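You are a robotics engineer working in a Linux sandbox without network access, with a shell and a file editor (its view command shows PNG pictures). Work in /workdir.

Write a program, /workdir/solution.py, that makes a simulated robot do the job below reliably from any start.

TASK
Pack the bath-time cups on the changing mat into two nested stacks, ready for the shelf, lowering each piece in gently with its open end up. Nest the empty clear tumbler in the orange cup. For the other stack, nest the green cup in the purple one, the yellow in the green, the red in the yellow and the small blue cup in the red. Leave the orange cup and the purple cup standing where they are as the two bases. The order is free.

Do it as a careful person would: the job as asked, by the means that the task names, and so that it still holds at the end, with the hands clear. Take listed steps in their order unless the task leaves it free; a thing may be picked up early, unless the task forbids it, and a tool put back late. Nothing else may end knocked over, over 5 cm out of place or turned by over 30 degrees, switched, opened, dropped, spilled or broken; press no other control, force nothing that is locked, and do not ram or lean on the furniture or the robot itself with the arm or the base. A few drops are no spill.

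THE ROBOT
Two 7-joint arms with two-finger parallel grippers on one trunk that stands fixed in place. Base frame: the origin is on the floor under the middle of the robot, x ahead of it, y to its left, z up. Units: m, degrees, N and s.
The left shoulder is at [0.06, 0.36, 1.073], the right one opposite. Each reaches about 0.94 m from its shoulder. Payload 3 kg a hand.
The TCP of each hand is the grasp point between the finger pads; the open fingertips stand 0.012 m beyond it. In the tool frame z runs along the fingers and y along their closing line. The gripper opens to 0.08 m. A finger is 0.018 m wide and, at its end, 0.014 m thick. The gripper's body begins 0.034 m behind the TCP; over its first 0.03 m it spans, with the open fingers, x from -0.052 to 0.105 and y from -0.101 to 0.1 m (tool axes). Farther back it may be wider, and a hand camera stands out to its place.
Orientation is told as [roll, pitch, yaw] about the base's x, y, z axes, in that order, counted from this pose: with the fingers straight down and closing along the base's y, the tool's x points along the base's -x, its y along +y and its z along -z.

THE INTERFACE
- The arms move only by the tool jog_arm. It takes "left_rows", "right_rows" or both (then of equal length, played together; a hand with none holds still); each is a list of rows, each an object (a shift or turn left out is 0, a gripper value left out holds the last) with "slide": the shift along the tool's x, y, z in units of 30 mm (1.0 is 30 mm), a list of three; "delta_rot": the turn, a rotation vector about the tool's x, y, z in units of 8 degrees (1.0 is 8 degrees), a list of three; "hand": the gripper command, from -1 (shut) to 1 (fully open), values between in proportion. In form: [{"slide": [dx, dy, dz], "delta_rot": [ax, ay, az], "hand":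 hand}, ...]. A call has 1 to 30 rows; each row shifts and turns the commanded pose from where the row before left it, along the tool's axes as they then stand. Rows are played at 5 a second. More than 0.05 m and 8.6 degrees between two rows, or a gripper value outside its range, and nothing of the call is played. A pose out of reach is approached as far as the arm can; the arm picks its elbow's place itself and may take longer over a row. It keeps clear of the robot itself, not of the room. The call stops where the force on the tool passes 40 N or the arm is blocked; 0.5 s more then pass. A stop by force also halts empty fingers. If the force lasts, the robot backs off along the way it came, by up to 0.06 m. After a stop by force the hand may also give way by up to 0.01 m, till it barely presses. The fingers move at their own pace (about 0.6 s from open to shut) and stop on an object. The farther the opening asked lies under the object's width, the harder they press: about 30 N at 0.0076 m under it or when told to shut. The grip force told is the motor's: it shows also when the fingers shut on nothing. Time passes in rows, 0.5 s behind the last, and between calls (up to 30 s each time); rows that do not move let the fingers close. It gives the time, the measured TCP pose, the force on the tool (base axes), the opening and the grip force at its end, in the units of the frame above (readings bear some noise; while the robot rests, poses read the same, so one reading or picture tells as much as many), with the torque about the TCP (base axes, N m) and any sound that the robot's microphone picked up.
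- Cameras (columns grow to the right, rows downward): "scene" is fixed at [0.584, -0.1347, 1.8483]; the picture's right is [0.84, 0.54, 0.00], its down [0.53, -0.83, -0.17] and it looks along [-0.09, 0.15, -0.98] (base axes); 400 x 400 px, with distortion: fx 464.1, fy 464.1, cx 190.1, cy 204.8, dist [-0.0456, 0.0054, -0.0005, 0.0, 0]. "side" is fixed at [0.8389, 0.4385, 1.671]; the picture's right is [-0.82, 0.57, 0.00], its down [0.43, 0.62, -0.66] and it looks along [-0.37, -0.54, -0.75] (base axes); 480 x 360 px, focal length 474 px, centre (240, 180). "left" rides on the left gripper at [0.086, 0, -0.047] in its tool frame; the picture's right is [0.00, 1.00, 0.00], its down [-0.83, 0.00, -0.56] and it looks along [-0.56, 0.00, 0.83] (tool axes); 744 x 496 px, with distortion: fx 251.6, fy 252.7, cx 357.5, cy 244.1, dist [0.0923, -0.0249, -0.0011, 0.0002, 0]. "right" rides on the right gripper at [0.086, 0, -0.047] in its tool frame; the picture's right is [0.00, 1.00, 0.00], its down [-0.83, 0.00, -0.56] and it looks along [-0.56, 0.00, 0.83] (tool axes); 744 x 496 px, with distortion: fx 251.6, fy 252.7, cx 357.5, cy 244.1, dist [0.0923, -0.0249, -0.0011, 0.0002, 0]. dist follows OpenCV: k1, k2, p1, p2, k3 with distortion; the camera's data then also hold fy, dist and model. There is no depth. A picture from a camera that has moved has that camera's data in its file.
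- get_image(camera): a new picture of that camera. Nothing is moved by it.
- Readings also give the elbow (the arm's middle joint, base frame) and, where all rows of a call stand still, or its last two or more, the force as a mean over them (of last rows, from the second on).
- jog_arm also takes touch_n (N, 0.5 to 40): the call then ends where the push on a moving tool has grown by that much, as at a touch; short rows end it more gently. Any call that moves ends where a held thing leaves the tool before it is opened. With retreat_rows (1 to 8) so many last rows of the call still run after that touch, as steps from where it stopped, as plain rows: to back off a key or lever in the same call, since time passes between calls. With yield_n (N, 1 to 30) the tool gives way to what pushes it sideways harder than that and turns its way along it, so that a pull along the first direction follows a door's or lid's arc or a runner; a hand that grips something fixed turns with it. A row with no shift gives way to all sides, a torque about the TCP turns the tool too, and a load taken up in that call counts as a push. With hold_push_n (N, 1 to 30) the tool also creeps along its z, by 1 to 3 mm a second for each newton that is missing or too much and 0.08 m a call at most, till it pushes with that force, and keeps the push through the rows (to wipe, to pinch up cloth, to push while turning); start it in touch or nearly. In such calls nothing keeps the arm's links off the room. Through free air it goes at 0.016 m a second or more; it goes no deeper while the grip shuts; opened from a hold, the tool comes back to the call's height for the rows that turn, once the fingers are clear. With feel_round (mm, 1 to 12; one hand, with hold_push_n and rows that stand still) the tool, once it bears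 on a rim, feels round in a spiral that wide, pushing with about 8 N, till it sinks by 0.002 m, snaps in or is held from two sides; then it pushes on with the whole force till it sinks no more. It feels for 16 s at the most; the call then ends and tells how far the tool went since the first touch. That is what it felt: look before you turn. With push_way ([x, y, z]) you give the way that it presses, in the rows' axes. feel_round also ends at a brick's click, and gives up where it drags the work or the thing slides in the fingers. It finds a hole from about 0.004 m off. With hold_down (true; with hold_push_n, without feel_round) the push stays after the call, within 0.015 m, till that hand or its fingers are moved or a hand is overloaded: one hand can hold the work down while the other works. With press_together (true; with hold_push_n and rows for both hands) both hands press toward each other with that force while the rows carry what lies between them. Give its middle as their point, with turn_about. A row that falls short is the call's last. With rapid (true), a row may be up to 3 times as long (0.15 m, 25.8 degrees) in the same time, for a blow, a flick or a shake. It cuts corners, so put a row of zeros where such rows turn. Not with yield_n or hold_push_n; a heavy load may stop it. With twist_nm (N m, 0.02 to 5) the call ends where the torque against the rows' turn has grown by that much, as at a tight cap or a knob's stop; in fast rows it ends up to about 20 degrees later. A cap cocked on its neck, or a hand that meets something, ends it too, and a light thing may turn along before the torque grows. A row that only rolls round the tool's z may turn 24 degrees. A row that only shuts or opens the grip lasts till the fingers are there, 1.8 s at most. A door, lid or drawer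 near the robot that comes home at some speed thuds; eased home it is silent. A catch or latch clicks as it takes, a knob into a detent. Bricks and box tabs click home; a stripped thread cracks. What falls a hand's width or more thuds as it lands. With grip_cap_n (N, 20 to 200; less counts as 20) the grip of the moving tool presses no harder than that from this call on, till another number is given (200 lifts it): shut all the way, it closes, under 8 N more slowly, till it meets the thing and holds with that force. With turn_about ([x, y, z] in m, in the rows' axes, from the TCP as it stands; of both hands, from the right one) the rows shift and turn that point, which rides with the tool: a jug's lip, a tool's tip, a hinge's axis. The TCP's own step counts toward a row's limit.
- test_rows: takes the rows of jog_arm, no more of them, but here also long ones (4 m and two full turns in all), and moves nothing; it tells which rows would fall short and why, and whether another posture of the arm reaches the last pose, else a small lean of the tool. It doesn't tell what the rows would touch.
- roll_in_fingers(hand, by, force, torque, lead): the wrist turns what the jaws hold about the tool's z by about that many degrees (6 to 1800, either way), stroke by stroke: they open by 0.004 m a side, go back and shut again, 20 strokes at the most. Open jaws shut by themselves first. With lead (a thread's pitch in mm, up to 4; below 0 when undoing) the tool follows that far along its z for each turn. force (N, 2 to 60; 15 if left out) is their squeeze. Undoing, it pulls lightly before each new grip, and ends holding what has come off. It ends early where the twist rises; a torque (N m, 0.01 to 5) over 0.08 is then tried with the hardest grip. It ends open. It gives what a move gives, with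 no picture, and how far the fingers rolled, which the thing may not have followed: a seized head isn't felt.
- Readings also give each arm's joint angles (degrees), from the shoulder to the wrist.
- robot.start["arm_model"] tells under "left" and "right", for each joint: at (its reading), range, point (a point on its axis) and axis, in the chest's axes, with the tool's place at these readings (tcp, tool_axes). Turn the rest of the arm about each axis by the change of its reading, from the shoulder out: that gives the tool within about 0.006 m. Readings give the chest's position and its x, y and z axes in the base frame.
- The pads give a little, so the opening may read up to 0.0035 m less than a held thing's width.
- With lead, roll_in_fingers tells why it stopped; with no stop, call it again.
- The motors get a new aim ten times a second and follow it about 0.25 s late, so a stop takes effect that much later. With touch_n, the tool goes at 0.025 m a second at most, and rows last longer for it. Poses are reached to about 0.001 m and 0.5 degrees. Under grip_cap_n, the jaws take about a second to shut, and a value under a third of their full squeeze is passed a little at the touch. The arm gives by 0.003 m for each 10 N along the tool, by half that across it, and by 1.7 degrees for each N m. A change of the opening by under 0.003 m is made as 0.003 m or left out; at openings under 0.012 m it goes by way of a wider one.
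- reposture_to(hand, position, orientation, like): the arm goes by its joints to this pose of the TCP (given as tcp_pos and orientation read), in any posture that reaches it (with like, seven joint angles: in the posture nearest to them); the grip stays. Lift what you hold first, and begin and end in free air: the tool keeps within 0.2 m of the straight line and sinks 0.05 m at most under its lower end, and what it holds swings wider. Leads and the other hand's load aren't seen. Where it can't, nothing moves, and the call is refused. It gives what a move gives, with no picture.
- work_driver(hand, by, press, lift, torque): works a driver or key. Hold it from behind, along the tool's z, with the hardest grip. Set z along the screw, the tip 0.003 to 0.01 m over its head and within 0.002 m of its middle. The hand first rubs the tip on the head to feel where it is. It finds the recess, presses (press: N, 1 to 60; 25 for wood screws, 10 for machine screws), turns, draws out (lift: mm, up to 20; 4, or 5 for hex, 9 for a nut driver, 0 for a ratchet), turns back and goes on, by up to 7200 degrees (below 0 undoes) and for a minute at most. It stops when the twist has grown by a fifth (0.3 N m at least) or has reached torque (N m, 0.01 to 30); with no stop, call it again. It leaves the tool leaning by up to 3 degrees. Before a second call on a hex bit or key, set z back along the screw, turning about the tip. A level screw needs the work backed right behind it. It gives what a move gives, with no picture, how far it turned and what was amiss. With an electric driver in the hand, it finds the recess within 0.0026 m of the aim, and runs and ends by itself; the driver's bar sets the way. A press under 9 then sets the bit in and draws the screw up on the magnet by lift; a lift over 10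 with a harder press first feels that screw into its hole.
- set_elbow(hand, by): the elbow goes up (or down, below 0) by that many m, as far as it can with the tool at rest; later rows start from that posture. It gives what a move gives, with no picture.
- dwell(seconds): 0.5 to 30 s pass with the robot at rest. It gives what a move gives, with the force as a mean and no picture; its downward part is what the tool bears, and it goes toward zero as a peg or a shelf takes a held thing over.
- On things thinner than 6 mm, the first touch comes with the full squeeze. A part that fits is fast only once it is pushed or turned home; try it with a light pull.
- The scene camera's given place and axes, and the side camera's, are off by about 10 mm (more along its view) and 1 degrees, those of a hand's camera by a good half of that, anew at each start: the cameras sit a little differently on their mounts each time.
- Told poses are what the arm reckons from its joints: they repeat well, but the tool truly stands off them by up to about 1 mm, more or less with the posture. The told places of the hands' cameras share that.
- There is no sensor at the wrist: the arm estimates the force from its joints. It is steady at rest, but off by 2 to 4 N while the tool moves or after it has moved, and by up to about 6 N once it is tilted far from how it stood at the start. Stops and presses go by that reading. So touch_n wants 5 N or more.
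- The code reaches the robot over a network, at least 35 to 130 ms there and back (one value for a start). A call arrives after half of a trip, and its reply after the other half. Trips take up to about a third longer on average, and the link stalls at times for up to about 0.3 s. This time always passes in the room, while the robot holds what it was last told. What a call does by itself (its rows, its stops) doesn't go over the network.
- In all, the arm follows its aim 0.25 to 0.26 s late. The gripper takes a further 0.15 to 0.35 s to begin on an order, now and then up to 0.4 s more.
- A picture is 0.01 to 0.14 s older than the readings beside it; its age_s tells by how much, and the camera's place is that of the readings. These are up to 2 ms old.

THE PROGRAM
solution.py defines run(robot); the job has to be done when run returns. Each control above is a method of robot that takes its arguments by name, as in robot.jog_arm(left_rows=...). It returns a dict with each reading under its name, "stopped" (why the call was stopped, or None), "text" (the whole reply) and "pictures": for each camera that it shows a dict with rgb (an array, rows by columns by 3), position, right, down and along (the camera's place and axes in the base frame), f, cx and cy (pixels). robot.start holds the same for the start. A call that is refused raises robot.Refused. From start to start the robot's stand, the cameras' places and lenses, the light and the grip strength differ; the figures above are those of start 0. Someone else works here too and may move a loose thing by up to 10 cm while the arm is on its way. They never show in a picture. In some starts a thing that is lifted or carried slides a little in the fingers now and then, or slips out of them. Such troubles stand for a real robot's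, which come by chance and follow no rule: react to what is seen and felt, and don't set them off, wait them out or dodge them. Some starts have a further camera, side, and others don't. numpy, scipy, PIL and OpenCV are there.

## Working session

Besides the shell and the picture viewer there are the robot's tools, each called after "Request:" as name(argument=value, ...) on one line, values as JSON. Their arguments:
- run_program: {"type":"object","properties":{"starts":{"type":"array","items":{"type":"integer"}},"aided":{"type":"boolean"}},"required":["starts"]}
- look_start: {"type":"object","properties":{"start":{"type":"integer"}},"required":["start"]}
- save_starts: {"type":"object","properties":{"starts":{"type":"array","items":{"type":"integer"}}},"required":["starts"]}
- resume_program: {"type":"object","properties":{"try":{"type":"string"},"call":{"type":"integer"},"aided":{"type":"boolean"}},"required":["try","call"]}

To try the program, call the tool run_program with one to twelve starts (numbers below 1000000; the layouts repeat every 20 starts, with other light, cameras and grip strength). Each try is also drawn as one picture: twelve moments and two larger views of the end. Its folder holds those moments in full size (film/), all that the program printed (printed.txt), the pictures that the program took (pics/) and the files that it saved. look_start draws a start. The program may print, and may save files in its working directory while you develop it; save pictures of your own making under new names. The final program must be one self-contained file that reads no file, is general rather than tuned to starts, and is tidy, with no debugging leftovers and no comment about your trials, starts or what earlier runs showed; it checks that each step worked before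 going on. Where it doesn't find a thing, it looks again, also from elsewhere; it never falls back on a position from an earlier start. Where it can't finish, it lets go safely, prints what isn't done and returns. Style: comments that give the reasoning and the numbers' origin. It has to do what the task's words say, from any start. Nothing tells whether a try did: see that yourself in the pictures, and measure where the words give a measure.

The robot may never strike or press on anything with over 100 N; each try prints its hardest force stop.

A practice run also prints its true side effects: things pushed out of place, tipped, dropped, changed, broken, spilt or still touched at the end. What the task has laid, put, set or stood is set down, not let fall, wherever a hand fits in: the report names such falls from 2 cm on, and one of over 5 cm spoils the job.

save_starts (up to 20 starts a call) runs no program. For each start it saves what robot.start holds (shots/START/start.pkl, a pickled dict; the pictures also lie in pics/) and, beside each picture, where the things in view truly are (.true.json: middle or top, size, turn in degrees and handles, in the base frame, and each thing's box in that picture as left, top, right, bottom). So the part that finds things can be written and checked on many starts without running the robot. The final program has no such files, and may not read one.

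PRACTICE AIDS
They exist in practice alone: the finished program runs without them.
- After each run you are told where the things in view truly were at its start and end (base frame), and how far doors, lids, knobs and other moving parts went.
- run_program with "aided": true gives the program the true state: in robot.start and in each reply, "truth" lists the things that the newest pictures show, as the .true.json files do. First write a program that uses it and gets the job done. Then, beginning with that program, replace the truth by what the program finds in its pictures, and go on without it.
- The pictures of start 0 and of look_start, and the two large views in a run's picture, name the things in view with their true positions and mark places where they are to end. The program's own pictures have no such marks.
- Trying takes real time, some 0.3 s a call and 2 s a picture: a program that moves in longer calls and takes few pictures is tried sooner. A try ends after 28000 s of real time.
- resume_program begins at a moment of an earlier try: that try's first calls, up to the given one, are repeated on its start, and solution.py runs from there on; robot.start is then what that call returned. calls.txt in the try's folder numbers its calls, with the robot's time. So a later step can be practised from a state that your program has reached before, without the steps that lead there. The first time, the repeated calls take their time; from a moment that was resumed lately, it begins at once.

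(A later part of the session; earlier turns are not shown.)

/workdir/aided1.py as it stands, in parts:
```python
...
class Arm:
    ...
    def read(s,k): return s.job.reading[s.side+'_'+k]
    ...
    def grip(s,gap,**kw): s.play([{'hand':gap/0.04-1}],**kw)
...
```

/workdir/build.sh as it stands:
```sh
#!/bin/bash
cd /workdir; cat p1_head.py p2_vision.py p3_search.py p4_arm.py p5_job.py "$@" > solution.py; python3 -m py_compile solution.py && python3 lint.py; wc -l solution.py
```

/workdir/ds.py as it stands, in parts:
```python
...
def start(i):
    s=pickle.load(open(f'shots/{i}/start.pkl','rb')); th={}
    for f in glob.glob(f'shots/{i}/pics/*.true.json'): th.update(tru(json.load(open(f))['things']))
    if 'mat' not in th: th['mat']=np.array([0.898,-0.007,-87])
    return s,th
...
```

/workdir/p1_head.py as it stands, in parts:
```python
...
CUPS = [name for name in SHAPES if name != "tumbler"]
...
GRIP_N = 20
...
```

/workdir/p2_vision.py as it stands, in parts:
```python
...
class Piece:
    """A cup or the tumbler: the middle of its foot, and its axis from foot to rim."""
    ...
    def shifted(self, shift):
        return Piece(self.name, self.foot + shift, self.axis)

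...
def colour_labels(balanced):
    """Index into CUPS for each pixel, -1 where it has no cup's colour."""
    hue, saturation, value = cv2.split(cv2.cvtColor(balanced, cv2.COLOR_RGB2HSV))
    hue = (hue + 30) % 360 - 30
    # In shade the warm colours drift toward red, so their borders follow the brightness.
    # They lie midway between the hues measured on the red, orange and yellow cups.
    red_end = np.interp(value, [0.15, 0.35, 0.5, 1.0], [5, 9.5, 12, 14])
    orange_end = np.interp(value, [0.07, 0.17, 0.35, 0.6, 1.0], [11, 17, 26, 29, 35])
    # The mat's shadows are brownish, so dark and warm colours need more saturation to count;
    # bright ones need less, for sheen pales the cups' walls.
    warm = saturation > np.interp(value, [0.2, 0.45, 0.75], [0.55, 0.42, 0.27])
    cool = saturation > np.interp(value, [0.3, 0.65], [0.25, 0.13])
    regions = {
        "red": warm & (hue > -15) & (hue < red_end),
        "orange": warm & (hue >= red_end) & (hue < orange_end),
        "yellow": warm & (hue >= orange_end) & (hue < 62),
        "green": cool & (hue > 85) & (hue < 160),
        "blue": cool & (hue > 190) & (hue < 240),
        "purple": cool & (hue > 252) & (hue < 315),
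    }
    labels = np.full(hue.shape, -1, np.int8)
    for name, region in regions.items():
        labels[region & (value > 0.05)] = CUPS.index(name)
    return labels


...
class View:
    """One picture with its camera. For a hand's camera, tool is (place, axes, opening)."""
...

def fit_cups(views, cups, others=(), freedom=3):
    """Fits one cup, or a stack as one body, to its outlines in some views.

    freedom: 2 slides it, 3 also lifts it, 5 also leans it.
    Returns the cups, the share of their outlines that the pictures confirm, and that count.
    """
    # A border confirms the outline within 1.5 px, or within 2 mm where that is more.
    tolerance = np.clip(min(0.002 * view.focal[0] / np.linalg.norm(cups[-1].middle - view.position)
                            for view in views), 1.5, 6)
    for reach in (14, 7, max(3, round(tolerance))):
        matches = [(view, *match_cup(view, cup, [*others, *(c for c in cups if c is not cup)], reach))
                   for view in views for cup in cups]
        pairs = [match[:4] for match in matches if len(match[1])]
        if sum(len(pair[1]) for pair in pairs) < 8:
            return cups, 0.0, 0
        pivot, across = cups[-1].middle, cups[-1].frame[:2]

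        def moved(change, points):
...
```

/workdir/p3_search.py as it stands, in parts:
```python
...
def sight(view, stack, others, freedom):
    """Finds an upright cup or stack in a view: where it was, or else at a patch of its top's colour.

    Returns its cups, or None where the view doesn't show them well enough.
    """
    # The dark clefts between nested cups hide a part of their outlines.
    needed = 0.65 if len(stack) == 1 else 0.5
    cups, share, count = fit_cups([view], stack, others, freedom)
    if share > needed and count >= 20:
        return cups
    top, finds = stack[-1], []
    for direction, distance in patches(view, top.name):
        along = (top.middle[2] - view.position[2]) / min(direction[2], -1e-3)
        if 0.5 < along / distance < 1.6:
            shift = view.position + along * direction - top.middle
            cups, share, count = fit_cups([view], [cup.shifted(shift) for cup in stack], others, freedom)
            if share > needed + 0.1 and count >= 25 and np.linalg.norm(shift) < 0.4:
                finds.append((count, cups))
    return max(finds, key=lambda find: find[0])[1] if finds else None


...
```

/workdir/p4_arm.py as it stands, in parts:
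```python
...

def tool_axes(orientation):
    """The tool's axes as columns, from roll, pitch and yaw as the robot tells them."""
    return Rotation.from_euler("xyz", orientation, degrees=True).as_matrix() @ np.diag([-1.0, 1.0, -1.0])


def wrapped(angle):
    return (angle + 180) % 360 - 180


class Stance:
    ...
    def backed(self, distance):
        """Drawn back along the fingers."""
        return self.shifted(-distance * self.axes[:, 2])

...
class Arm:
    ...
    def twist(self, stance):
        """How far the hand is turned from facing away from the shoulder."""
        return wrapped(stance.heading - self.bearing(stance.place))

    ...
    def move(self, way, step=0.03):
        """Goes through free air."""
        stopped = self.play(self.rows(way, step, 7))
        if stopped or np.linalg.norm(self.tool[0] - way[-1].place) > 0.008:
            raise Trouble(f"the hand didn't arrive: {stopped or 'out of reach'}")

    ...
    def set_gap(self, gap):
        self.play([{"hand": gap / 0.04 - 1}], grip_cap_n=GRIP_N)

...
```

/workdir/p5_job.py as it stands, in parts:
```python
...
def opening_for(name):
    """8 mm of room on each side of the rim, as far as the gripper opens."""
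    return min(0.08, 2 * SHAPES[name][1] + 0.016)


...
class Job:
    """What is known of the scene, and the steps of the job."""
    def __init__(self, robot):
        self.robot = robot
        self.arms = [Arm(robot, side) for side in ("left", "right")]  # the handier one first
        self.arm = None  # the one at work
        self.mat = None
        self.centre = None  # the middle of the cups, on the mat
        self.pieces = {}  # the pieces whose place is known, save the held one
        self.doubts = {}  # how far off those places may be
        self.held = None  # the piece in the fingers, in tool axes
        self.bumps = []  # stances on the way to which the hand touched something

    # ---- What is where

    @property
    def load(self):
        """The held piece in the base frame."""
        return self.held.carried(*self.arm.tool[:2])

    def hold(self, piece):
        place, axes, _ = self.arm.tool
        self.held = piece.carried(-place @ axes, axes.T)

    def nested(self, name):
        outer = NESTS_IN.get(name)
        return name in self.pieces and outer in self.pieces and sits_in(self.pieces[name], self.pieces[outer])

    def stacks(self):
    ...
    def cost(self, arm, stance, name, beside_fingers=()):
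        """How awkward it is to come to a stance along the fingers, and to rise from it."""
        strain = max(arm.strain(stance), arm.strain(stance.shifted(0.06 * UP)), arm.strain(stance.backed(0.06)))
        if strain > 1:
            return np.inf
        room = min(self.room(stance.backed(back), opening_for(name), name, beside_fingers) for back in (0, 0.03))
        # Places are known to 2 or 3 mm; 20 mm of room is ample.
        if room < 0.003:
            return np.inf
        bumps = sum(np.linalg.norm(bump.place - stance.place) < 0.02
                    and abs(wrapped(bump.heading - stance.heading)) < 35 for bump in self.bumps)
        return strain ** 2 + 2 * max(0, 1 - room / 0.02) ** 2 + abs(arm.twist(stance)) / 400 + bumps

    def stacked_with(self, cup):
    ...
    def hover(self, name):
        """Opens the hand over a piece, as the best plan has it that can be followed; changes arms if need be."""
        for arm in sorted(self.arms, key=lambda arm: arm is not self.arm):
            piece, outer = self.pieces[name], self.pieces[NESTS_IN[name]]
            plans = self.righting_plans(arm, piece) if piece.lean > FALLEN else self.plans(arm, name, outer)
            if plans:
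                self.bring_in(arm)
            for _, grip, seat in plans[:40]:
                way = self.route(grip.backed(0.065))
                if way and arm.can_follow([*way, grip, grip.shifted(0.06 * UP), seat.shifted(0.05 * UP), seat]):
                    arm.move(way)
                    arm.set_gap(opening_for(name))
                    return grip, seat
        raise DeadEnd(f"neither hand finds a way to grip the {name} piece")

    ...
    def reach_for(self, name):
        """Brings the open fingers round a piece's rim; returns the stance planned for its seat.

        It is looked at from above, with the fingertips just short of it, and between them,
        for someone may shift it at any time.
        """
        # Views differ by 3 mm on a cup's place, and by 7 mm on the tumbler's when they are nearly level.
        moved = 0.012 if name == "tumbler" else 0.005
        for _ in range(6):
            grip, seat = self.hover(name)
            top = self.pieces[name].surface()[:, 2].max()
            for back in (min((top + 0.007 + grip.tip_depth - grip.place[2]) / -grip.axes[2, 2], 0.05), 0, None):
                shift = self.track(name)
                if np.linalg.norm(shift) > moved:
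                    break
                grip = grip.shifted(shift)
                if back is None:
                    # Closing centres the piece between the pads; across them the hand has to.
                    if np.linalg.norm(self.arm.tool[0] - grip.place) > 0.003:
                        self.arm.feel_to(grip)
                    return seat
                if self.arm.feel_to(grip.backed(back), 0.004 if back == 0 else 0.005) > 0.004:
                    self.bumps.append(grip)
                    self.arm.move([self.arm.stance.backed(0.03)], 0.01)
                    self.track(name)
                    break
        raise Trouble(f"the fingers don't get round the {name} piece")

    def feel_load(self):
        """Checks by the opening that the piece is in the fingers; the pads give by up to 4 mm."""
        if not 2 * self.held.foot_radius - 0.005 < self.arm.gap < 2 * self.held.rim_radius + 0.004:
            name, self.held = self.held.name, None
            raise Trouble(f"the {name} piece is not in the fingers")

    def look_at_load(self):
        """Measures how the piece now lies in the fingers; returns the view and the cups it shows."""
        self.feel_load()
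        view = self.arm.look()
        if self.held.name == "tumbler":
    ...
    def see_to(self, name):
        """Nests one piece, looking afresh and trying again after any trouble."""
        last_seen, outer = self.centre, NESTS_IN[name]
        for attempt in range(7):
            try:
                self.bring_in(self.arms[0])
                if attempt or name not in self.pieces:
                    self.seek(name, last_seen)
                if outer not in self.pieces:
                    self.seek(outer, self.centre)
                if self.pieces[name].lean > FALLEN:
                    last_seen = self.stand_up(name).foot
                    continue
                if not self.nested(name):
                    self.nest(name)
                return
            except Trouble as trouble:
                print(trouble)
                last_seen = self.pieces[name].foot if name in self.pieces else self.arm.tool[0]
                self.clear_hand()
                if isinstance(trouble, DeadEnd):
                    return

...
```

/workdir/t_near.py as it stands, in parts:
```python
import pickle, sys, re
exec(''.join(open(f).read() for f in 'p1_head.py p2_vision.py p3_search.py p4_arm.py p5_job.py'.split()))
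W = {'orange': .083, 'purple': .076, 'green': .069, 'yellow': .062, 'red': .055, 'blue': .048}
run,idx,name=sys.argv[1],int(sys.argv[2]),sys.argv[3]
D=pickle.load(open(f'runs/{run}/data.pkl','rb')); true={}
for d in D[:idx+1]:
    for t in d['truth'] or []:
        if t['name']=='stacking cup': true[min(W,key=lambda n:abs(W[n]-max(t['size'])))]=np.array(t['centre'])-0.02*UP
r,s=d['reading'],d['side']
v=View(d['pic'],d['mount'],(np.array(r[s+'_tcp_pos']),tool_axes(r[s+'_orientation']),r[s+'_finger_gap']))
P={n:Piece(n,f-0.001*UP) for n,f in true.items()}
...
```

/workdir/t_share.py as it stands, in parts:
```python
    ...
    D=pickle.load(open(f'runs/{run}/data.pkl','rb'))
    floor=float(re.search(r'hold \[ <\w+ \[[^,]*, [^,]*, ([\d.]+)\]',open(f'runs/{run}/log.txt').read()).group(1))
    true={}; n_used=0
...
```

View /workdir/view/near.png

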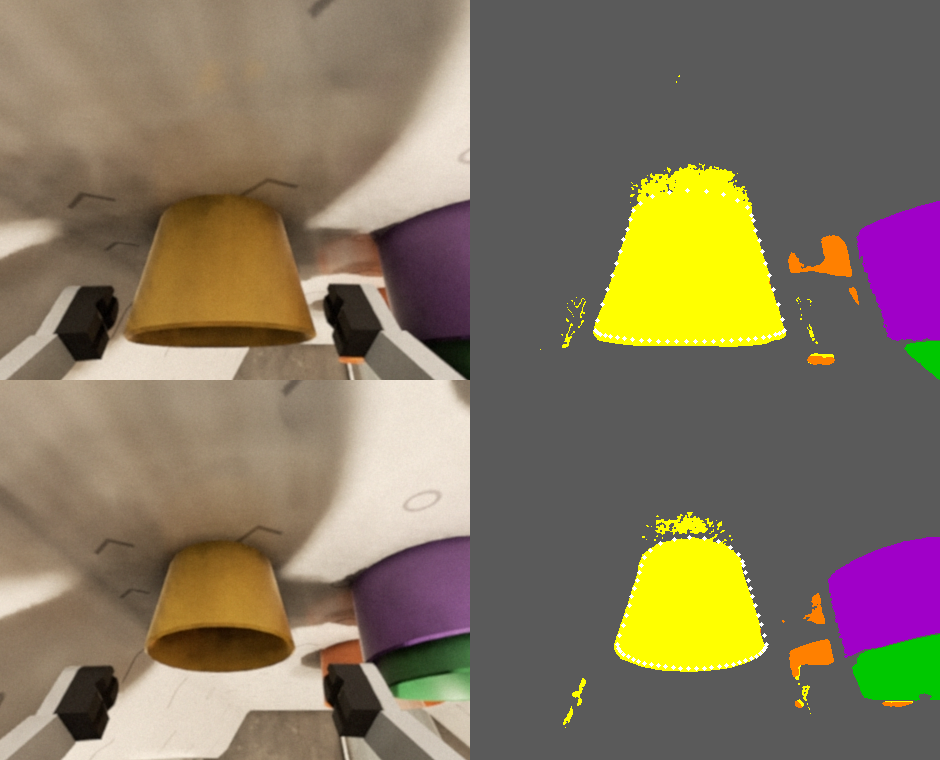

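```bash
cd /workdir && cat > t_share2.py <<'E'
import pickle, sys, re, collections
src=''.join(open(f).read() for f in 'p1_head.py p2_vision.py p3_search.py p4_arm.py p5_job.py'.split())
T0="np.interp(value, [0.2, 0.45, 0.75], [0.55, 0.42, 0.27])"; assert T0 in src
TOL="min(0.002 * view.focal[0]"; assert TOL in src and "1.5, 6)" in src
V={'base':src,
   'sat':src.replace(T0,"np.interp(value, [0.2, 0.5, 0.75], [0.56, 0.47, 0.27])"),
   'sat2':src.replace(T0,"np.interp(value, [0.2, 0.55, 0.8], [0.6, 0.5, 0.27])"),
   'sat+tol':src.replace(T0,"np.interp(value, [0.2, 0.5, 0.75], [0.56, 0.47, 0.27])").replace(TOL,"min(0.003 * view.focal[0]").replace("1.5, 6)","1.5, 8)")}
N={}
for k,s in V.items(): N[k]={}; exec(s,N[k])
import numpy as np
UP=np.array([0,0,1.]); W = {'orange': .083, 'purple': .076, 'green': .069, 'yellow': .062, 'red': .055, 'blue': .048}
rng=np.random.default_rng(0); out=collections.defaultdict(list); false=collections.defaultdict(list)
for run in sys.argv[1:]:
    D=pickle.load(open(f'runs/{run}/data.pkl','rb'))
    floor=float(re.search(r'hold \[ <\w+ \[[^,]*, [^,]*, ([\d.]+)\]',open(f'runs/{run}/log.txt').read()).group(1))
    mount=[d['mount'] for d in D if d['mount'] is not None][0]; true={}
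    for i,d in enumerate(D[:60]+D[110:125]):
        for t in d['truth'] or []:
            if t['name']=='stacking cup': true[min(W,key=lambda n:abs(W[n]-max(t['size'])))]=np.array(t['centre'])-0.02*UP
        r,s=d['reading'],d['side']; tcp=np.array(r[s+'_tcp_pos'])
        todo=[n for n in ('orange','yellow','red') if n in true and (i<4 or np.linalg.norm(true[n]+0.04*UP-tcp)<0.07) and ((d['held'] and d['held'][0]==n) or (abs(true[n][2]-0.929)<0.002 and not d['held']))]
        if not todo: continue
        noise=np.r_[rng.normal(0,0.0008,2),0]; a=rng.uniform(0,7); far=rng.uniform(0.005,0.03)*np.array([np.cos(a),np.sin(a),0])
        for k,M in N.items():
            v=M['View'](d['pic'],mount,(tcp,M['tool_axes'](r[s+'_orientation']),r[s+'_finger_gap']))
            P={n:M['Piece'](n,f+(floor-0.929)*UP) for n,f in true.items()}
            for n in todo:
                p=P[n]; held=bool(d['held']); others=[o for o in P.values() if o is not p]
                c,share,count=M['fit_cups']([v],[p.shifted(noise)],others,5 if held else 2)
                if i<4 and count<20 and share>0.9 or i<4 and count==0: continue
                out[(n,'held' if held else 'far' if i<4 else 'near',k)].append((share,1000*np.linalg.norm(c[0].rim-p.rim)))
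                if not held and i>=4:
                    c,share,count=M['fit_cups']([v],[p.shifted(far)],others,2)
                    if np.linalg.norm(c[0].foot-p.foot)>0.005: false[k].append((round(share,2),round(1000*np.linalg.norm(c[0].foot-p.foot))))
for k in sorted(out):
    a=np.array(out[k]); print(*k,len(a),'share min/2/10%',np.round(np.percentile(a[:,0],[0,2,10]),2),'err 95/max',np.round(np.percentile(a[:,1],[95,100]),1))
for k in false: print(k,len(false[k]),[tuple(map(float,f)) for f in sorted(false[k])[::-1][:5]])
E
python3 t_share2.py $(cd runs; ls -d 021_* 013_* 017_start62 017_start74)
```

```text
orange far base 82 share min/2/10% [0.56 0.68 0.85] err 95/max [2.8 3.6]
orange far sat 79 share min/2/10% [0.56 0.82 0.88] err 95/max [2.4 3.7]
orange far sat+tol 77 share min/2/10% [0.62 0.88 0.93] err 95/max [2.5 3.7]
orange far sat2 79 share min/2/10% [0.62 0.83 0.88] err 95/max [2.4 3.7]
red far base 88 share min/2/10% [0.82 0.85 0.92] err 95/max [1.6 1.8]
red far sat 88 share min/2/10% [0.82 0.85 0.92] err 95/max [1.6 1.8]
red far sat+tol 88 share min/2/10% [0.9  0.92 0.97] err 95/max [1.6 1.8]
red far sat2 88 share min/2/10% [0.82 0.85 0.92] err 95/max [1.7 2. ]
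red held base 60 share min/2/10% [0.9  0.92 0.96] err 95/max [2.6 4.4]
red held sat 60 share min/2/10% [0.85 0.92 0.96] err 95/max [2.6 4.4]
red held sat+tol 60 share min/2/10% [0.94 0.95 0.98] err 95/max [2.6 4.4]
red held sat2 60 share min/2/10% [0.85 0.91 0.96] err 95/max [2.6 4.3]
red near base 75 share min/2/10% [0.65 0.77 0.94] err 95/max [1.  1.5]
red near sat 75 share min/2/10% [0.65 0.77 0.94] err 95/max [1.  1.5]
red near sat+tol 75 share min/2/10% [0.92 0.94 0.98] err 95/max [1.  1.5]
red near sat2 75 share min/2/10% [0.65 0.76 0.94] err 95/max [1.  1.6]
yellow far base 88 share min/2/10% [0.8  0.82 0.89] err 95/max [1.8 2.5]
yellow far sat 88 share min/2/10% [0.82 0.85 0.89] err 95/max [1.8 2.4]
yellow far sat+tol 88 share min/2/10% [0.87 0.92 0.95] err 95/max [1.8 2.4]
yellow far sat2 88 share min/2/10% [0.82 0.85 0.89] err 95/max [1.9 2.2]
yellow held base 67 share min/2/10% [0.95 0.95 0.97] err 95/max [7.3 8.1]
yellow held sat 67 share min/2/10% [0.95 0.95 0.97] err 95/max [7.3 9.2]
yellow held sat+tol 67 share min/2/10% [0.95 0.95 0.97] err 95/max [ 7.3 10.5]
yellow held sat2 67 share min/2/10% [0.95 0.95 0.97] err 95/max [7.  8.3]
yellow near base 86 share min/2/10% [0.42 0.44 0.89] err 95/max [1.3 2.3]
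yellow near sat 86 share min/2/10% [0.54 0.55 0.94] err 95/max [1.6 2.3]
yellow near sat+tol 86 share min/2/10% [0.8  0.94 0.98] err 95/max [1.6 2.2]
yellow near sat2 86 share min/2/10% [0.54 0.58 0.89] err 95/max [1.6 3.1]
base 56 [(0.67, 5.0), (0.64, 24.0), (0.64, 7.0), (0.63, 8.0), (0.62, 18.0)]
sat 53 [(0.67, 5.0), (0.66, 18.0), (0.64, 7.0), (0.62, 18.0), (0.62, 18.0)]
sat2 52 [(0.66, 17.0), (0.62, 18.0), (0.61, 5.0), (0.6, 7.0), (0.52, 9.0)]
sat+tol 48 [(0.68, 17.0), (0.68, 17.0), (0.66, 18.0), (0.65, 7.0), (0.52, 9.0)]
```

```bash
cd /workdir && python3 - <<'E'
def edit(f,pairs):
    s=open(f).read()
    for a,b in pairs:
        assert s.count(a)==1,(f,a,s.count(a))
        s=s.replace(a,b)
    open(f,'w').write(s)
edit('p2_vision.py',[("[0.2, 0.45, 0.75], [0.55, 0.42, 0.27]","[0.2, 0.5, 0.75], [0.56, 0.47, 0.27]"),
("    # The mat's shadows are brownish, so dark and warm colours need more saturation to count;\n    # bright ones need less, for sheen pales the cups' walls.",
 "    # The mat's shadows are brownish and take on a near cup's tint, so dark and warm colours need\n    # more saturation to count; bright ones need less, for sheen pales the cups' walls."),
("or within 2 mm where that is more","or within 3 mm where that is more"),
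("min(0.002 * view.focal[0]","min(0.003 * view.focal[0]"),("1.5, 6)","1.5, 8)"),
("for reach in (14, 7, max(3, round(tolerance))):","for reach in (14, 8, max(3, round(tolerance))):")])
edit('p3_search.py',[('''    if share > needed and count >= 20:
        return cups
    top, finds = stack[-1], []
''','''    top, finds = stack[-1], [(count, cups)] if share > needed and count >= 20 else []
    # A fair match may be one of the side walls alone, with the cup shifted along the line of sight.
    if finds and share > needed + 0.15:
        return cups
''')])
E
cat > t_heldcup.py <<'E'
import pickle, sys, re, collections
exec(''.join(open(f).read() for f in 'p1_head.py p2_vision.py p3_search.py p4_arm.py p5_job.py'.split()))
W = {'orange': .083, 'purple': .076, 'green': .069, 'yellow': .062, 'red': .055, 'blue': .048}
rows=[]
for run in sys.argv[1:]:
    D=pickle.load(open(f'runs/{run}/data.pkl','rb')); k=collections.Counter()
    for i,d in enumerate(D):
        if not d['held'] or d['held'][0]=='tumbler': continue
        n,foot,axis,oth=d['held']; k[n]+=1
        t=[t for t in d['truth'] if t['name']=='stacking cup' and min(W,key=lambda n:abs(W[n]-max(t['size'])))==n]
        if not t: continue
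        r,s=d['reading'],d['side']
        v=View(d['pic'],d['mount'],(np.array(r[s+'_tcp_pos']),tool_axes(r[s+'_orientation']),r[s+'_finger_gap']))
        (c,),share,count=fit_cups([v],[Piece(n,foot,axis)],[Piece(*o) for o in oth],5)
        rows.append((n,min(k[n],3),1000*np.linalg.norm((c.middle-t[0]['centre'])[:2]),1000*abs((c.middle-t[0]['centre'])[2]),abs(c.lean-t[0]['tilt']),share,count,run[4:],i))
for n in CUPS[2:]:
    for k in (1,2,3):
        a=np.array([r[2:7] for r in rows if r[:2]==(n,k)]); print(n,k,len(a),'xy,z,lean med',np.round(np.median(a[:,:3],0),1),'max',np.round(a[:,:3].max(0),1),'share,count min',np.round(a[:,3:].min(0),2))
print([(r[0],r[1],round(float(r[2]),1),round(float(r[4])),*r[7:]) for r in sorted(rows,key=lambda r:-r[2])[:6]])
E
python3 t_heldcup.py $(cd runs; ls -d 021_* 013_* 017_start62 017_start74)
```

```text
green 1 22 xy,z,lean med [0.9 0.6 1.1] max [1.5 1.4 1.6] share,count min [ 0.97 37.  ]
green 2 22 xy,z,lean med [0.9 0.5 0.9] max [1.7 1.6 1.4] share,count min [ 1. 37.]
green 3 24 xy,z,lean med [1.  0.5 1.1] max [2.5 1.1 1.7] share,count min [ 0.9 17. ]
yellow 1 22 xy,z,lean med [1.2 0.4 1. ] max [1.9 1.2 2.3] share,count min [ 0.95 36.  ]
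yellow 2 22 xy,z,lean med [1.1 0.3 1. ] max [1.5 1.3 2.2] share,count min [ 0.97 29.  ]
yellow 3 24 xy,z,lean med [1.5 0.4 0.8] max [6.7 2.6 2.2] share,count min [ 0.94 17.  ]
red 1 22 xy,z,lean med [0.7 0.7 1.8] max [5.1 5.6 8.5] share,count min [ 0.91 39.  ]
red 2 22 xy,z,lean med [0.7 0.4 0.9] max [1.9 1.4 1.9] share,count min [ 0.98 39.  ]
red 3 24 xy,z,lean med [0.9 0.3 1. ] max [3.4 0.9 2.4] share,count min [ 0.96 17.  ]
blue 1 22 xy,z,lean med [0.8 0.4 2. ] max [1.7 1.1 2.8] share,count min [ 0.98 39.  ]
blue 2 22 xy,z,lean med [0.7 0.4 1.8] max [2.1 1.7 3.7] share,count min [ 0.98 40.  ]
blue 3 24 xy,z,lean med [1.  0.5 1.3] max [2.7 1.3 2.2] share,count min [ 0.94 16.  ]
[('yellow', 3, 6.7, 2, 'start45', 23), ('yellow', 3, 6.3, 2, 'start120', 23), ('red', 1, 5.1, 9, 'start50', 30), ('yellow', 3, 4.0, 2, 'start43', 24), ('red', 3, 3.4, 2, 'start131', 132), ('yellow', 3, 2.8, 2, 'start62', 47)]
```

```bash
cd /workdir && python3 - <<'E'
def edit(f,pairs):
    s=open(f).read()
    for a,b in pairs:
        assert s.count(a)==1,(f,a,s.count(a))
        s=s.replace(a,b)
    open(f,'w').write(s)
edit('p5_job.py',[
("        self.bumps = []  # stances on the way to which the hand touched something\n","        self.tried = []  # the grips that were tried; a new try had better come from another side\n"),
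('''        bumps = sum(np.linalg.norm(bump.place - stance.place) < 0.02
                    and abs(wrapped(bump.heading - stance.heading)) < 35 for bump in self.bumps)
        return strain ** 2 + 2 * max(0, 1 - room / 0.02) ** 2 + abs(arm.twist(stance)) / 400 + bumps
''','''        tries = sum(np.linalg.norm(grip.place - stance.place) < 0.02
                    and abs(wrapped(grip.heading - stance.heading)) < 35 for grip in self.tried)
        return strain ** 2 + 2 * max(0, 1 - room / 0.02) ** 2 + abs(arm.twist(stance)) / 400 + tries
'''),
('''                    arm.move(way)
                    arm.set_gap(opening_for(name))
''','''                    self.tried.append(grip)
                    arm.move(way)
                    arm.set_gap(opening_for(name))
'''),
("                    self.bumps.append(grip)\n",""),
('''        """Checks by the opening that the piece is in the fingers; the pads give by up to 4 mm."""
        if not 2 * self.held.foot_radius - 0.005 < self.arm.gap < 2 * self.held.rim_radius + 0.004:
            name, self.held = self.held.name, None
''','''        """Checks by the opening that the piece is in the fingers; the pads give by up to 4 mm."""
        # Fingers that hardly press are still on their way, as just after a slip.
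        if self.arm.grip_force < GRIP_N / 4:
            self.arm.set_gap(0)
        if not 2 * self.held.foot_radius - 0.005 < self.arm.gap < 2 * self.held.rim_radius + 0.004:
            name, self.held = self.held.name, None
            # They may have pinched its wall, and mustn't take it along when they rise.
            self.arm.set_gap(opening_for(name))
''')])
edit('p4_arm.py',[('''    @property
    def stance(self):''','''    @property
    def grip_force(self):
        return self.reading[f"{self.side}_grip_force"]

    @property
    def stance(self):''')])
E
./build.sh devlog.py; python3 t_share.py 021_start131 021_start107 013_start50 | cut -c1-150 | grep -E "yellow|red|false"
```

```text
1429 solution.py
('red', 'at') 2 share med 0.96 err max 0.5 worst [(0.95, 61, 'start50', 29), (0.97, 61, 'start107', 27)]
('red', 'held') 6 share med 0.99 err max 4.2 worst [(0.92, 46, 'start50', 30), (0.96, 26, 'start107', 30), (0.98, 47, 'start50', 31)]
('red', 'near') 4 share med 1.0 err max 0.5 worst [(1.0, 48, 'start107', 25), (1.0, 48, 'start50', 27), (1.0, 65, 'start107', 26)]
('yellow', 'at') 14 share med 1.0 err max 0.8 worst [(0.86, 48, 'start131', 45), (0.96, 54, 'start131', 82), (0.98, 54, 'start107', 20)]
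('yellow', 'held') 6 share med 0.985 err max 2.5 worst [(0.95, 19, 'start107', 23), (0.97, 36, 'start50', 23), (0.97, 37, 'start107', 21)]
('yellow', 'near') 31 share med 1.0 err max 1.2 worst [(1.0, 56, 'start131', 38), (1.0, 56, 'start131', 86), (1.0, 56, 'start131', 43)]
25 false [(0.7, 39.0, 5.0), (0.68, 38.0, 19.0), (0.66, 37.0, 19.0), (0.66, 37.0, 18.0), (0.65, 37.0, 6.0), (0.64, 36.0, 22.0), (0.64, 36.0, 18.0), (0.
```

Request:
run_program(starts=[131,124,34], aided=true)

```text
start 131: the program ran to its end; ended at 207 s after 180 calls; force stops 0; side effects: none; picture: runs/022_start131/film.png
truly, at the start (base frame, m): toothbrush glass middle [0.63, -0.09, 0.982], turned -90.0 degrees; stacking cup middle [0.89, -0.01, 0.949], turned -90.0 degrees; stacking cup middle [0.75, 0.09, 0.949], turned -90.0 degrees; stacking cup middle [0.77, -0.01, 0.949], turned -90.0 degrees; stacking cup middle [0.75, -0.11, 0.949], turned -90.0 degrees; stacking cup middle [0.64, 0.07, 0.949], turned -90.0 degrees; stacking cup middle [0.65, -0.01, 0.949], turned -90.0 degrees
truly, at the end (base frame, m): toothbrush glass middle [0.893, -0.011, 0.986], turned -138.0 degrees; stacking cup middle [0.89, -0.01, 0.949], turned -90.0 degrees; stacking cup middle [0.771, -0.01, 0.959], turned -151.0 degrees; stacking cup middle [0.771, -0.01, 0.949], turned -90.0 degrees; stacking cup middle [0.771, -0.01, 0.968], turned -109.0 degrees; stacking cup middle [0.771, -0.01, 0.978], turned -80.0 degrees; stacking cup middle [0.772, -0.01, 0.988], turned -90.0 degrees; wash corner light switch middle [0.337, -0.453, 1.12], turned to 7.0 degrees (shut -7.0, open 7.0); changing mat middle [0.898, -0.007, 0.949], turned -87.0 degrees
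truly, parts that move: baby powder flip cap turns from 0 (shut) to 150 (open) degrees: -0 at the start, -0 to -0 on the way, -0 at the end; cold water stop valve handle turns from 0 (shut) to 90 (open) degrees: 90 at the start, 90 to 90 on the way, 90 at the end; water heater stop valve handle turns from 0 (shut) to 90 (open) degrees: 90 at the start, 90 to 90 on the way, 90 at the end; baby lotion flip cap turns from 0 (shut) to 150 (open) degrees: -0 at the start, -0 to -0 on the way, -0 at the end; wash corner light switch turns from -7 (shut) to 7 (open) degrees: 7 at the start, 7 to 7 on the way, 7 at the end
the tumbler piece is not where it was
the hand didn't arrive: stopped in row 3 (left hand): the held thing left the tool; the commanded pose is now the measured one
the tumbler piece is not in the fingers
Both stacks are nested.

start 124: the program ran to its end; ended at 167 s after 136 calls; force stops 0; side effects: none; picture: runs/022_start124/film.png
truly, at the start (base frame, m): toothbrush glass middle [0.28, -0.49, 0.982], turned -90.0 degrees; stacking cup middle [0.54, -0.41, 0.949], turned -90.0 degrees; stacking cup middle [0.4, -0.31, 0.949], turned -90.0 degrees; stacking cup middle [0.42, -0.41, 0.949], turned -90.0 degrees; stacking cup middle [0.4, -0.51, 0.949], turned -90.0 degrees; stacking cup middle [0.29, -0.33, 0.949], turned -90.0 degrees; stacking cup middle [0.3, -0.41, 0.949], turned -90.0 degrees; changing mat middle [0.548, -0.407, 0.949], turned -87.0 degrees; lid middle [0.54, -0.782, 0.983], turned -90.0 degrees; toothpaste dispenser tongue middle [0.892, -0.078, 1.206], slid to -0.0 (shut 0.0, open 0.016); baby powder flip cap middle [0.669, -0.7, 1.014], turned to -0.0 degrees (shut 0.0, open 150.0); cold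 water stop valve handle middle [0.651, -0.776, 1.023], turned to 90.0 degrees (shut 0.0, open 90.0); face serum pump middle [0.881, 0.004, 1.083], slid to -0.0 (shut 0.0, open 0.014)
truly, at the end (base frame, m): toothbrush glass middle [0.541, -0.411, 0.986], turned -90.0 degrees; stacking cup middle [0.54, -0.41, 0.949], turned -90.0 degrees; stacking cup middle [0.42, -0.411, 0.959], turned -90.0 degrees; stacking cup middle [0.42, -0.411, 0.949], turned -90.0 degrees; stacking cup middle [0.42, -0.411, 0.969], turned -90.0 degrees; stacking cup middle [0.421, -0.411, 0.978], turned -90.0 degrees; stacking cup middle [0.421, -0.411, 0.988], turned -90.0 degrees; changing mat middle [0.548, -0.407, 0.949], turned -87.0 degrees; basin tap lever middle [0.754, 0.258, 1.071], turned to -0.0 degrees (shut 0.0, open 22.0); lid middle [0.54, -0.782, 0.983], turned -90.0 degrees
truly, parts that move: toothpaste dispenser tongue slides from 0 (shut) to 16 (open) mm: -0 at the start, -0 to -0 on the way, -0 at the end; baby powder flip cap turns from 0 (shut) to 150 (open) degrees: -0 at the start, -0 to -0 on the way, -0 at the end; cold water stop valve handle turns from 0 (shut) to 90 (open) degrees: 90 at the start, 90 to 90 on the way, 90 at the end; face serum pump slides from 0 (shut) to 14 (open) mm: -0 at the start, -0 to -0 on the way, -0 at the end; basin tap lever turns from 0 (shut) to 22 (open) degrees: -0 at the start, -0 to -0 on the way, -0 at the end; basin tap heat collar turns from -45 (shut) to 45 (open) degrees: 0 at the start, 0 to 0 on the way, 0 at the end
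Both stacks are nested.

start 34: the program ran to its end; ended at 478 s after 352 calls; force stops 0; side effects: none; picture: runs/022_start34/film.png
truly, at the start (base frame, m): toothbrush glass middle [0.63, -0.09, 0.982], turned -90.0 degrees; stacking cup middle [0.89, -0.01, 0.949], turned -90.0 degrees; stacking cup middle [0.75, 0.09, 0.949], turned -90.0 degrees; stacking cup middle [0.77, -0.01, 0.949], turned -90.0 degrees; stacking cup middle [0.75, -0.11, 0.949], turned -90.0 degrees; stacking cup middle [0.64, 0.07, 0.949], turned -90.0 degrees; stacking cup middle [0.65, -0.01, 0.949], turned -90.0 degrees
truly, at the end (base frame, m): toothbrush glass middle [0.89, -0.011, 0.986], turned 121.0 degrees; stacking cup middle [0.89, -0.01, 0.949], turned -90.0 degrees; stacking cup middle [0.77, -0.01, 0.959], turned -141.0 degrees; stacking cup middle [0.77, -0.01, 0.949], turned -90.0 degrees; stacking cup middle [0.77, -0.01, 0.969], turned -110.0 degrees; stacking cup middle [0.77, -0.01, 0.978], turned -80.0 degrees; stacking cup middle [0.77, -0.01, 0.988], turned -93.0 degrees; wash corner light switch middle [0.337, -0.453, 1.12], turned to 7.0 degrees (shut -7.0, open 7.0); laundry light switch middle [0.337, -0.489, 1.12], turned to 7.0 degrees (shut -7.0, open 7.0); changing mat middle [0.898, -0.007, 0.949], turned -87.0 degrees
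truly, parts that move: baby powder flip cap turns from 0 (shut) to 150 (open) degrees: -0 at the start, -0 to -0 on the way, -0 at the end; water heater stop valve handle turns from 0 (shut) to 90 (open) degrees: 90 at the start, 90 to 90 on the way, 90 at the end; cold water stop valve handle turns from 0 (shut) to 90 (open) degrees: 90 at the start, 90 to 90 on the way, 90 at the end; washing machine program dial turns from 0 (shut) to 315 (open) degrees: 0 at the start, 0 to 0 on the way, 0 at the end; detergent drawer slides from 0 (shut) to 230 (open) mm: 0 at the start, 0 to 0 on the way, 0 at the end; washing machine start button slides from 0 (shut) to 2 (open) mm: -0 at the start, -0 to -0 on the way, -0 at the end; wash corner light switch turns from -7 (shut) to 7 (open) degrees: 7 at the start, 7 to 7 on the way, 7 at the end; baby lotion flip cap turns from 0 (shut) to 150 (open) degrees: -0 at the start, -0 to -0 on the way, -0 at the end
the hand didn't arrive: stopped in row 5 (left hand): the held thing left the tool; the commanded pose is now the measured one
the tumbler piece is not in the fingers
the hand didn't arrive: stopped in row 8 (left hand): the held thing left the tool; the commanded pose is now the measured one
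the tumbler piece is not in the fingers
Both stacks are nested.
```

```bash
cd /workdir; echo == 131; grep -B32 -m1 "not where it was" runs/022_start131/log.txt | grep -E "TRUE|jog|look [0-9]|-> \[<tum|!!" | sed 's/  */ /g; s/E \[.*//' | cut -c1-110; echo == 34; grep -E "TRUE tumbler|!!|stand_up|put_down|hold \[ <tum|leant|seek|find_fallen" runs/022_start34/log.txt | sed 's/  */ /g; s/E \[.*//' | cut -c1-115 | uniq | head -48
```

```text
== 131
 TRUE red foot [0.64, 0.07, 0.929] tilt 0
 TRUE blue foot [0.65, -0.01, 0.929] tilt 0
 look 0
 jog 17.5 10 <S [0.6406, 0.05, 1.1149] h-28 t10> gap 0.0799 0.1 
 look 1
 jog 20.6 12 <S [0.658, 0.0245, 1.1174] h32 t-15> gap 0.0799 0.0 
 look 2
 jog 23.3 10 <S [0.5946, 0.0774, 1.1478] h-18 t-25> gap 0.0799 0.1 
 look 3
 -> [<tumbler [0.8911, -0.0059, 0.9333] lean 0> 0.0441] (0.3s)
 -> [<tumbler [0.6307, -0.0917, 0.9283] lean 0> 0.2780] (1.6s)
 jog 30.4 14 <S [0.5893, -0.0578, 1.0692] h-40 t55> gap 0.0799 0.1 
 jog 31.1 1 <S [0.5894, -0.0577, 1.0692] h-40 t55> gap 0.0799 0.0 
 TRUE tumbler foot [0.578, -0.011, 0.9295] tilt 0
 look 4
 -> [<tumbler [0.6202, -0.0892, 0.9283] lean 0> 0.0161] (0.1s)
 -> [<tumbler [0.5692, -0.0047, 0.9283] lean 0> 0.1843] (0.1s)
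 !! Trouble('the tumbler piece is not where it was')
== 34
 TRUE tumbler foot [0.63, -0.09, 0.9295] tilt 0
 hold [ <tumbler [0.6297, -0.0898, 0.929] lean 0>]
 TRUE tumbler foot [0.63, -0.089, 0.9545] tilt 0
 hold [ <tumbler [0.6321, -0.093, 0.9537] lean 2>]
 !! Trouble("the hand didn't arrive: stopped in row 5 (left hand): the held thing left the tool; the commanded pose
 seek [ tumbler [0.6749, -0.0759, 1.0874]]
 TRUE tumbler MIDDL
 find_fallen_tumbler 
 stand_up [ tumbler]
 hold [ <tumbler [0.5701, -0.0339, 0.9556] lean 87 az -151 mid [0.524, -0.059, 0.958]>]
 TRUE tumbler MIDDL
 hold [ <tumbler [0.5716, -0.0328, 0.9819] lean 89 az -151 mid [0.526, -0.058, 0.983]>]
 TRUE tumbler MIDDL
 hold [ <tumbler [0.6078, -0.0423, 0.9759] lean 87 az -151 mid [0.562, -0.068, 0.978]>]
 put_down []
 seek [ tumbler [0.6065, -0.0421, 0.9553]]
 TRUE tumbler MIDDL
 find_fallen_tumbler 
 stand_up [ tumbler]
 hold [ <tumbler [0.6027, -0.0434, 0.9548] lean 87 az -151 mid [0.557, -0.069, 0.958]>]
 TRUE tumbler MIDDL
 hold [ <tumbler [0.6037, -0.0422, 0.9791] lean 87 az -151 mid [0.558, -0.068, 0.982]>]
 TRUE tumbler MIDDL
 hold [ <tumbler [0.569, -0.0625, 0.9552] lean 12 az -152 mid [0.559, -0.068, 1.007]>]
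 put_down []
 seek [ tumbler [0.5696, -0.063, 0.936]]
 TRUE tumbler foot [0.573, -0.062, 0.9295] tilt 0
 hold [ <tumbler [0.5717, -0.0613, 0.929] lean 0>]
 TRUE tumbler foot [0.573, -0.062, 0.9535] tilt 0
 hold [ <tumbler [0.5718, -0.0611, 0.9532] lean 0>]
 !! Trouble("the hand didn't arrive: stopped in row 8 (left hand): the held thing left the tool; the commanded pose
 seek [ tumbler [0.6707, -0.045, 1.0882]]
 TRUE tumbler MIDDL
 find_fallen_tumbler 
 stand_up [ tumbler]
 hold [ <tumbler [0.6331, -0.0787, 0.9552] lean 87 az -110 mid [0.615, -0.128, 0.958]>]
 TRUE tumbler MIDDL
 hold [ <tumbler [0.6324, -0.0791, 0.9804] lean 87 az -110 mid [0.615, -0.129, 0.983]>]
 TRUE tumbler MIDDL
 hold [ <tumbler [0.5787, -0.019, 0.9774] lean 89 az -110 mid [0.561, -0.068, 0.978]>]
 put_down []
 seek [ tumbler [0.5784, -0.0189, 0.9598]]
 TRUE tumbler MIDDL
 find_fallen_tumbler 
 stand_up [ tumbler]
 hold [ <tumbler [0.5797, -0.0191, 0.955] lean 87 az -110 mid [0.562, -0.068, 0.958]>]
 TRUE tumbler MIDDL
 hold [ <tumbler [0.5801, -0.0196, 0.9803] lean 89 az -110 mid [0.562, -0.069, 0.981]>]
```

```bash
cd /workdir && sed -i 's/for attempt in range(7):/for attempt in range(10):/' p5_job.py && cat > devaskew.py <<'E'

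# ---- DEV ONLY: let pieces go off-centre over their outer cup
_DROP = {}
_carry = Job.carry_to
def _carry_askew(self, goal):
    rng = _DROP.setdefault('rng', np.random.default_rng(int(self.robot.start['pictures']['left']['f'] * 1000)))
    which = self.held.name
    if _DROP.get(which): return _carry(self, goal)
    _DROP[which] = True
    a = rng.uniform(0, 7); r = rng.uniform(0.016, 0.026) if which == 'tumbler' else rng.uniform(0.008, 0.018)
    _carry(self, goal.shifted(r * np.array([np.cos(a), np.sin(a), 0])))
    self.arm.move([self.arm.stance.shifted(-0.014 * UP)], 0.005)
    self.arm.set_gap(0.08); self.arm.move([self.arm.stance.backed(0.04)], 0.01)
    print('DROPPED', which)
    self.feel_load()
Job.carry_to = _carry_askew
E
mkdir -p bak3 && cp p?_*.py bak3/ && ./build.sh devaskew.py devlog.py
```

```text
1445 solution.py
```

Request:
run_program(starts=[140,141,151], aided=true)

```text
start 140: the program ran to its end; ended at 1028 s after 529 calls; force stops 0; side effects: tooth glass tipped; picture: runs/023_start140/film.png
truly, at the start (base frame, m): toothbrush glass middle [0.615, -0.148, 0.982], turned -45.0 degrees; stacking cup middle [0.742, 0.092, 0.949], turned -45.0 degrees; stacking cup middle [0.573, 0.064, 0.949], turned -45.0 degrees; stacking cup middle [0.658, 0.007, 0.949], turned -45.0 degrees; stacking cup middle [0.714, -0.078, 0.949], turned -45.0 degrees; stacking cup middle [0.509, -0.028, 0.949], turned -45.0 degrees; stacking cup middle [0.573, -0.078, 0.949], turned -45.0 degrees; wash corner light switch middle [0.664, -0.613, 1.12], turned to 7.0 degrees (shut -7.0, open 7.0); changing mat middle [0.746, 0.1, 0.949], turned -42.0 degrees
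truly, at the end (base frame, m): toothbrush glass middle [0.75, 0.102, 0.99], turned -44.0 degrees; stacking cup middle [0.745, 0.119, 0.949], turned -48.0 degrees; stacking cup middle [0.659, 0.008, 0.959], turned -14.0 degrees; stacking cup middle [0.659, 0.008, 0.949], turned -44.0 degrees; stacking cup middle [0.659, 0.008, 0.968], turned -54.0 degrees; stacking cup middle [0.659, 0.008, 0.978], turned -141.0 degrees; stacking cup middle [0.659, 0.008, 0.988], turned -44.0 degrees; changing mat middle [0.746, 0.1, 0.949], turned -42.0 degrees
truly, parts that move: wash corner light switch turns from -7 (shut) to 7 (open) degrees: 7 at the start, 7 to 7 on the way, 7 at the end; baby powder flip cap turns from 0 (shut) to 150 (open) degrees: -0 at the start, -0 to -0 on the way, -0 at the end; cold water stop valve handle turns from 0 (shut) to 90 (open) degrees: 90 at the start, 90 to 90 on the way, 90 at the end; baby lotion flip cap turns from 0 (shut) to 150 (open) degrees: -0 at the start, -0 to -0 on the way, -0 at the end
DROPPED tumbler
the tumbler piece is not in the fingers
the tumbler piece is not to be found on the mat
DROPPED green
the green piece is not in the fingers
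DROPPED yellow
the yellow piece is not in the fingers
the yellow piece doesn't go into the green cup
DROPPED red
the red piece is not in the fingers
the red piece is not where it was
DROPPED blue
the blue piece is not in the fingers
the tumbler piece is not to be found on the mat
Not done: tumbler in orange.

start 141: the program ran to its end; ended at 524 s after 426 calls; force stops 0; side effects: none; picture: runs/023_start141/film.png
truly, at the start (base frame, m): toothbrush glass middle [0.28, -0.49, 0.982], turned -90.0 degrees; stacking cup middle [0.54, -0.41, 0.949], turned -90.0 degrees; stacking cup middle [0.4, -0.31, 0.949], turned -90.0 degrees; stacking cup middle [0.42, -0.41, 0.949], turned -90.0 degrees; stacking cup middle [0.4, -0.51, 0.949], turned -90.0 degrees; stacking cup middle [0.29, -0.33, 0.949], turned -90.0 degrees; stacking cup middle [0.3, -0.41, 0.949], turned -90.0 degrees; lid middle [0.54, -0.782, 0.983], turned -90.0 degrees; baby powder flip cap middle [0.669, -0.7, 1.014], turned to -0.0 degrees (shut 0.0, open 150.0); changing mat middle [0.548, -0.407, 0.949], turned -87.0 degrees; cold water stop valve handle middle [0.651, -0.776, 1.023], turned to 90.0 degrees (shut 0.0, open 90.0); barrier cream tub middle [0.54, -0.782, 0.94], turned -90.0 degrees
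truly, at the end (base frame, m): toothbrush glass middle [0.542, -0.419, 0.986], turned -90.0 degrees; stacking cup middle [0.54, -0.418, 0.949], turned -88.0 degrees; stacking cup middle [0.416, -0.403, 0.959], turned -90.0 degrees; stacking cup middle [0.416, -0.404, 0.949], turned -89.0 degrees; stacking cup middle [0.417, -0.403, 0.968], turned -100.0 degrees; stacking cup middle [0.417, -0.403, 0.978], turned -111.0 degrees; stacking cup middle [0.417, -0.403, 0.988], turned -90.0 degrees; changing mat middle [0.548, -0.407, 0.949], turned -87.0 degrees; baby powder flip cap middle [0.669, -0.7, 1.014], turned to -0.0 degrees (shut 0.0, open 150.0); patterned hand towel middle [0.53, 0.649, 1.201], its own corners [[0.404, 0.651, 1.012], [0.661, 0.637, 1.016], [0.656, 0.644, 1.045], [0.405, 0.656, 1.049]], 5% lying open; lid middle [0.54, -0.782, 0.983], turned -90.0 degrees
truly, parts that move: baby powder flip cap turns from 0 (shut) to 150 (open) degrees: -0 at the start, -0 to -0 on the way, -0 at the end; cold water stop valve handle turns from 0 (shut) to 90 (open) degrees: 90 at the start, 90 to 90 on the way, 90 at the end; basin tap lever turns from 0 (shut) to 22 (open) degrees: -0 at the start, -0 to -0 on the way, -0 at the end; baby lotion flip cap turns from 0 (shut) to 150 (open) degrees: -0 at the start, -0 to -0 on the way, -0 at the end
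DROPPED tumbler
the tumbler piece is not in the fingers
DROPPED green
the green piece is not in the fingers
DROPPED yellow
the yellow piece is not in the fingers
DROPPED red
the red piece is not in the fingers
DROPPED blue
the blue piece is not in the fingers
Both stacks are nested.

start 151: the program ran to its end; ended at 480 s after 315 calls; force stops 0; side effects: stacking cup tipped; picture: runs/023_start151/film.png
truly, at the start (base frame, m): toothbrush glass middle [0.63, -0.09, 0.982], turned -90.0 degrees; stacking cup middle [0.89, -0.01, 0.949], turned -90.0 degrees; stacking cup middle [0.75, 0.09, 0.949], turned -90.0 degrees; stacking cup middle [0.77, -0.01, 0.949], turned -90.0 degrees; stacking cup middle [0.75, -0.11, 0.949], turned -90.0 degrees; stacking cup middle [0.64, 0.07, 0.949], turned -90.0 degrees; stacking cup middle [0.65, -0.01, 0.949], turned -90.0 degrees; water heater stop valve handle middle [0.953, -0.377, 1.231], turned to 90.0 degrees (shut 0.0, open 90.0); lid middle [0.89, -0.382, 0.983], turned -90.0 degrees
truly, at the end (base frame, m): toothbrush glass middle [0.891, -0.039, 0.991], turned -64.0 degrees; stacking cup middle [0.891, -0.021, 0.949], turned -88.0 degrees; stacking cup middle [0.762, -0.008, 0.959], turned 177.0 degrees; stacking cup middle [0.762, -0.008, 0.949], turned -89.0 degrees; stacking cup middle [0.762, -0.008, 0.968], turned -35.0 degrees; stacking cup middle [0.699, -0.087, 0.953], turned -48.0 degrees; stacking cup middle [0.65, -0.01, 0.949], turned -90.0 degrees; changing mat middle [0.898, -0.007, 0.949], turned -87.0 degrees; baby powder flip cap middle [1.019, -0.3, 1.014], turned to -0.0 degrees (shut 0.0, open 150.0); lid middle [0.89, -0.382, 0.983], turned -90.0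 degrees; baby powder bottle middle [1.02, -0.3, 0.954], turned -90.0 degrees; barrier cream tub middle [0.89, -0.382, 0.94], turned -90.0 degrees; cold water stop valve handle middle [1.001, -0.377, 1.023], turned to 90.0 degrees (shut 0.0, open 90.0)
truly, parts that move: water heater stop valve handle turns from 0 (shut) to 90 (open) degrees: 90 at the start, 90 to 90 on the way, 90 at the end; washing machine start button slides from 0 (shut) to 2 (open) mm: -0 at the start, -0 to -0 on the way, -0 at the end; baby powder flip cap turns from 0 (shut) to 150 (open) degrees: -0 at the start, -0 to -0 on the way, -0 at the end; cold water stop valve handle turns from 0 (shut) to 90 (open) degrees: 90 at the start, 90 to 90 on the way, 90 at the end; baby lotion flip cap turns from 0 (shut) to 150 (open) degrees: -0 at the start, -0 to -0 on the way, -0 at the end
DROPPED tumbler
the tumbler piece is not in the fingers
neither hand finds a way to grip the tumbler piece
DROPPED green
the green piece is not in the fingers
DROPPED yellow
the yellow piece is not in the fingers
DROPPED red
the red piece is not in the fingers
the hand didn't arrive: stopped in row 4 (right hand): the arm was blocked; the commanded pose is now the measured one
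the hand didn't arrive: stopped in row 3 (right hand): the arm was blocked (forearm on something outside); the commanded pose is now the measured one
the hand didn't arrive: stopped in row 2 (right hand): the arm was blocked (forearm on something outside); the commanded pose is now the measured one
Not done: tumbler in orange, green in purple, red in yellow, blue in red.
```

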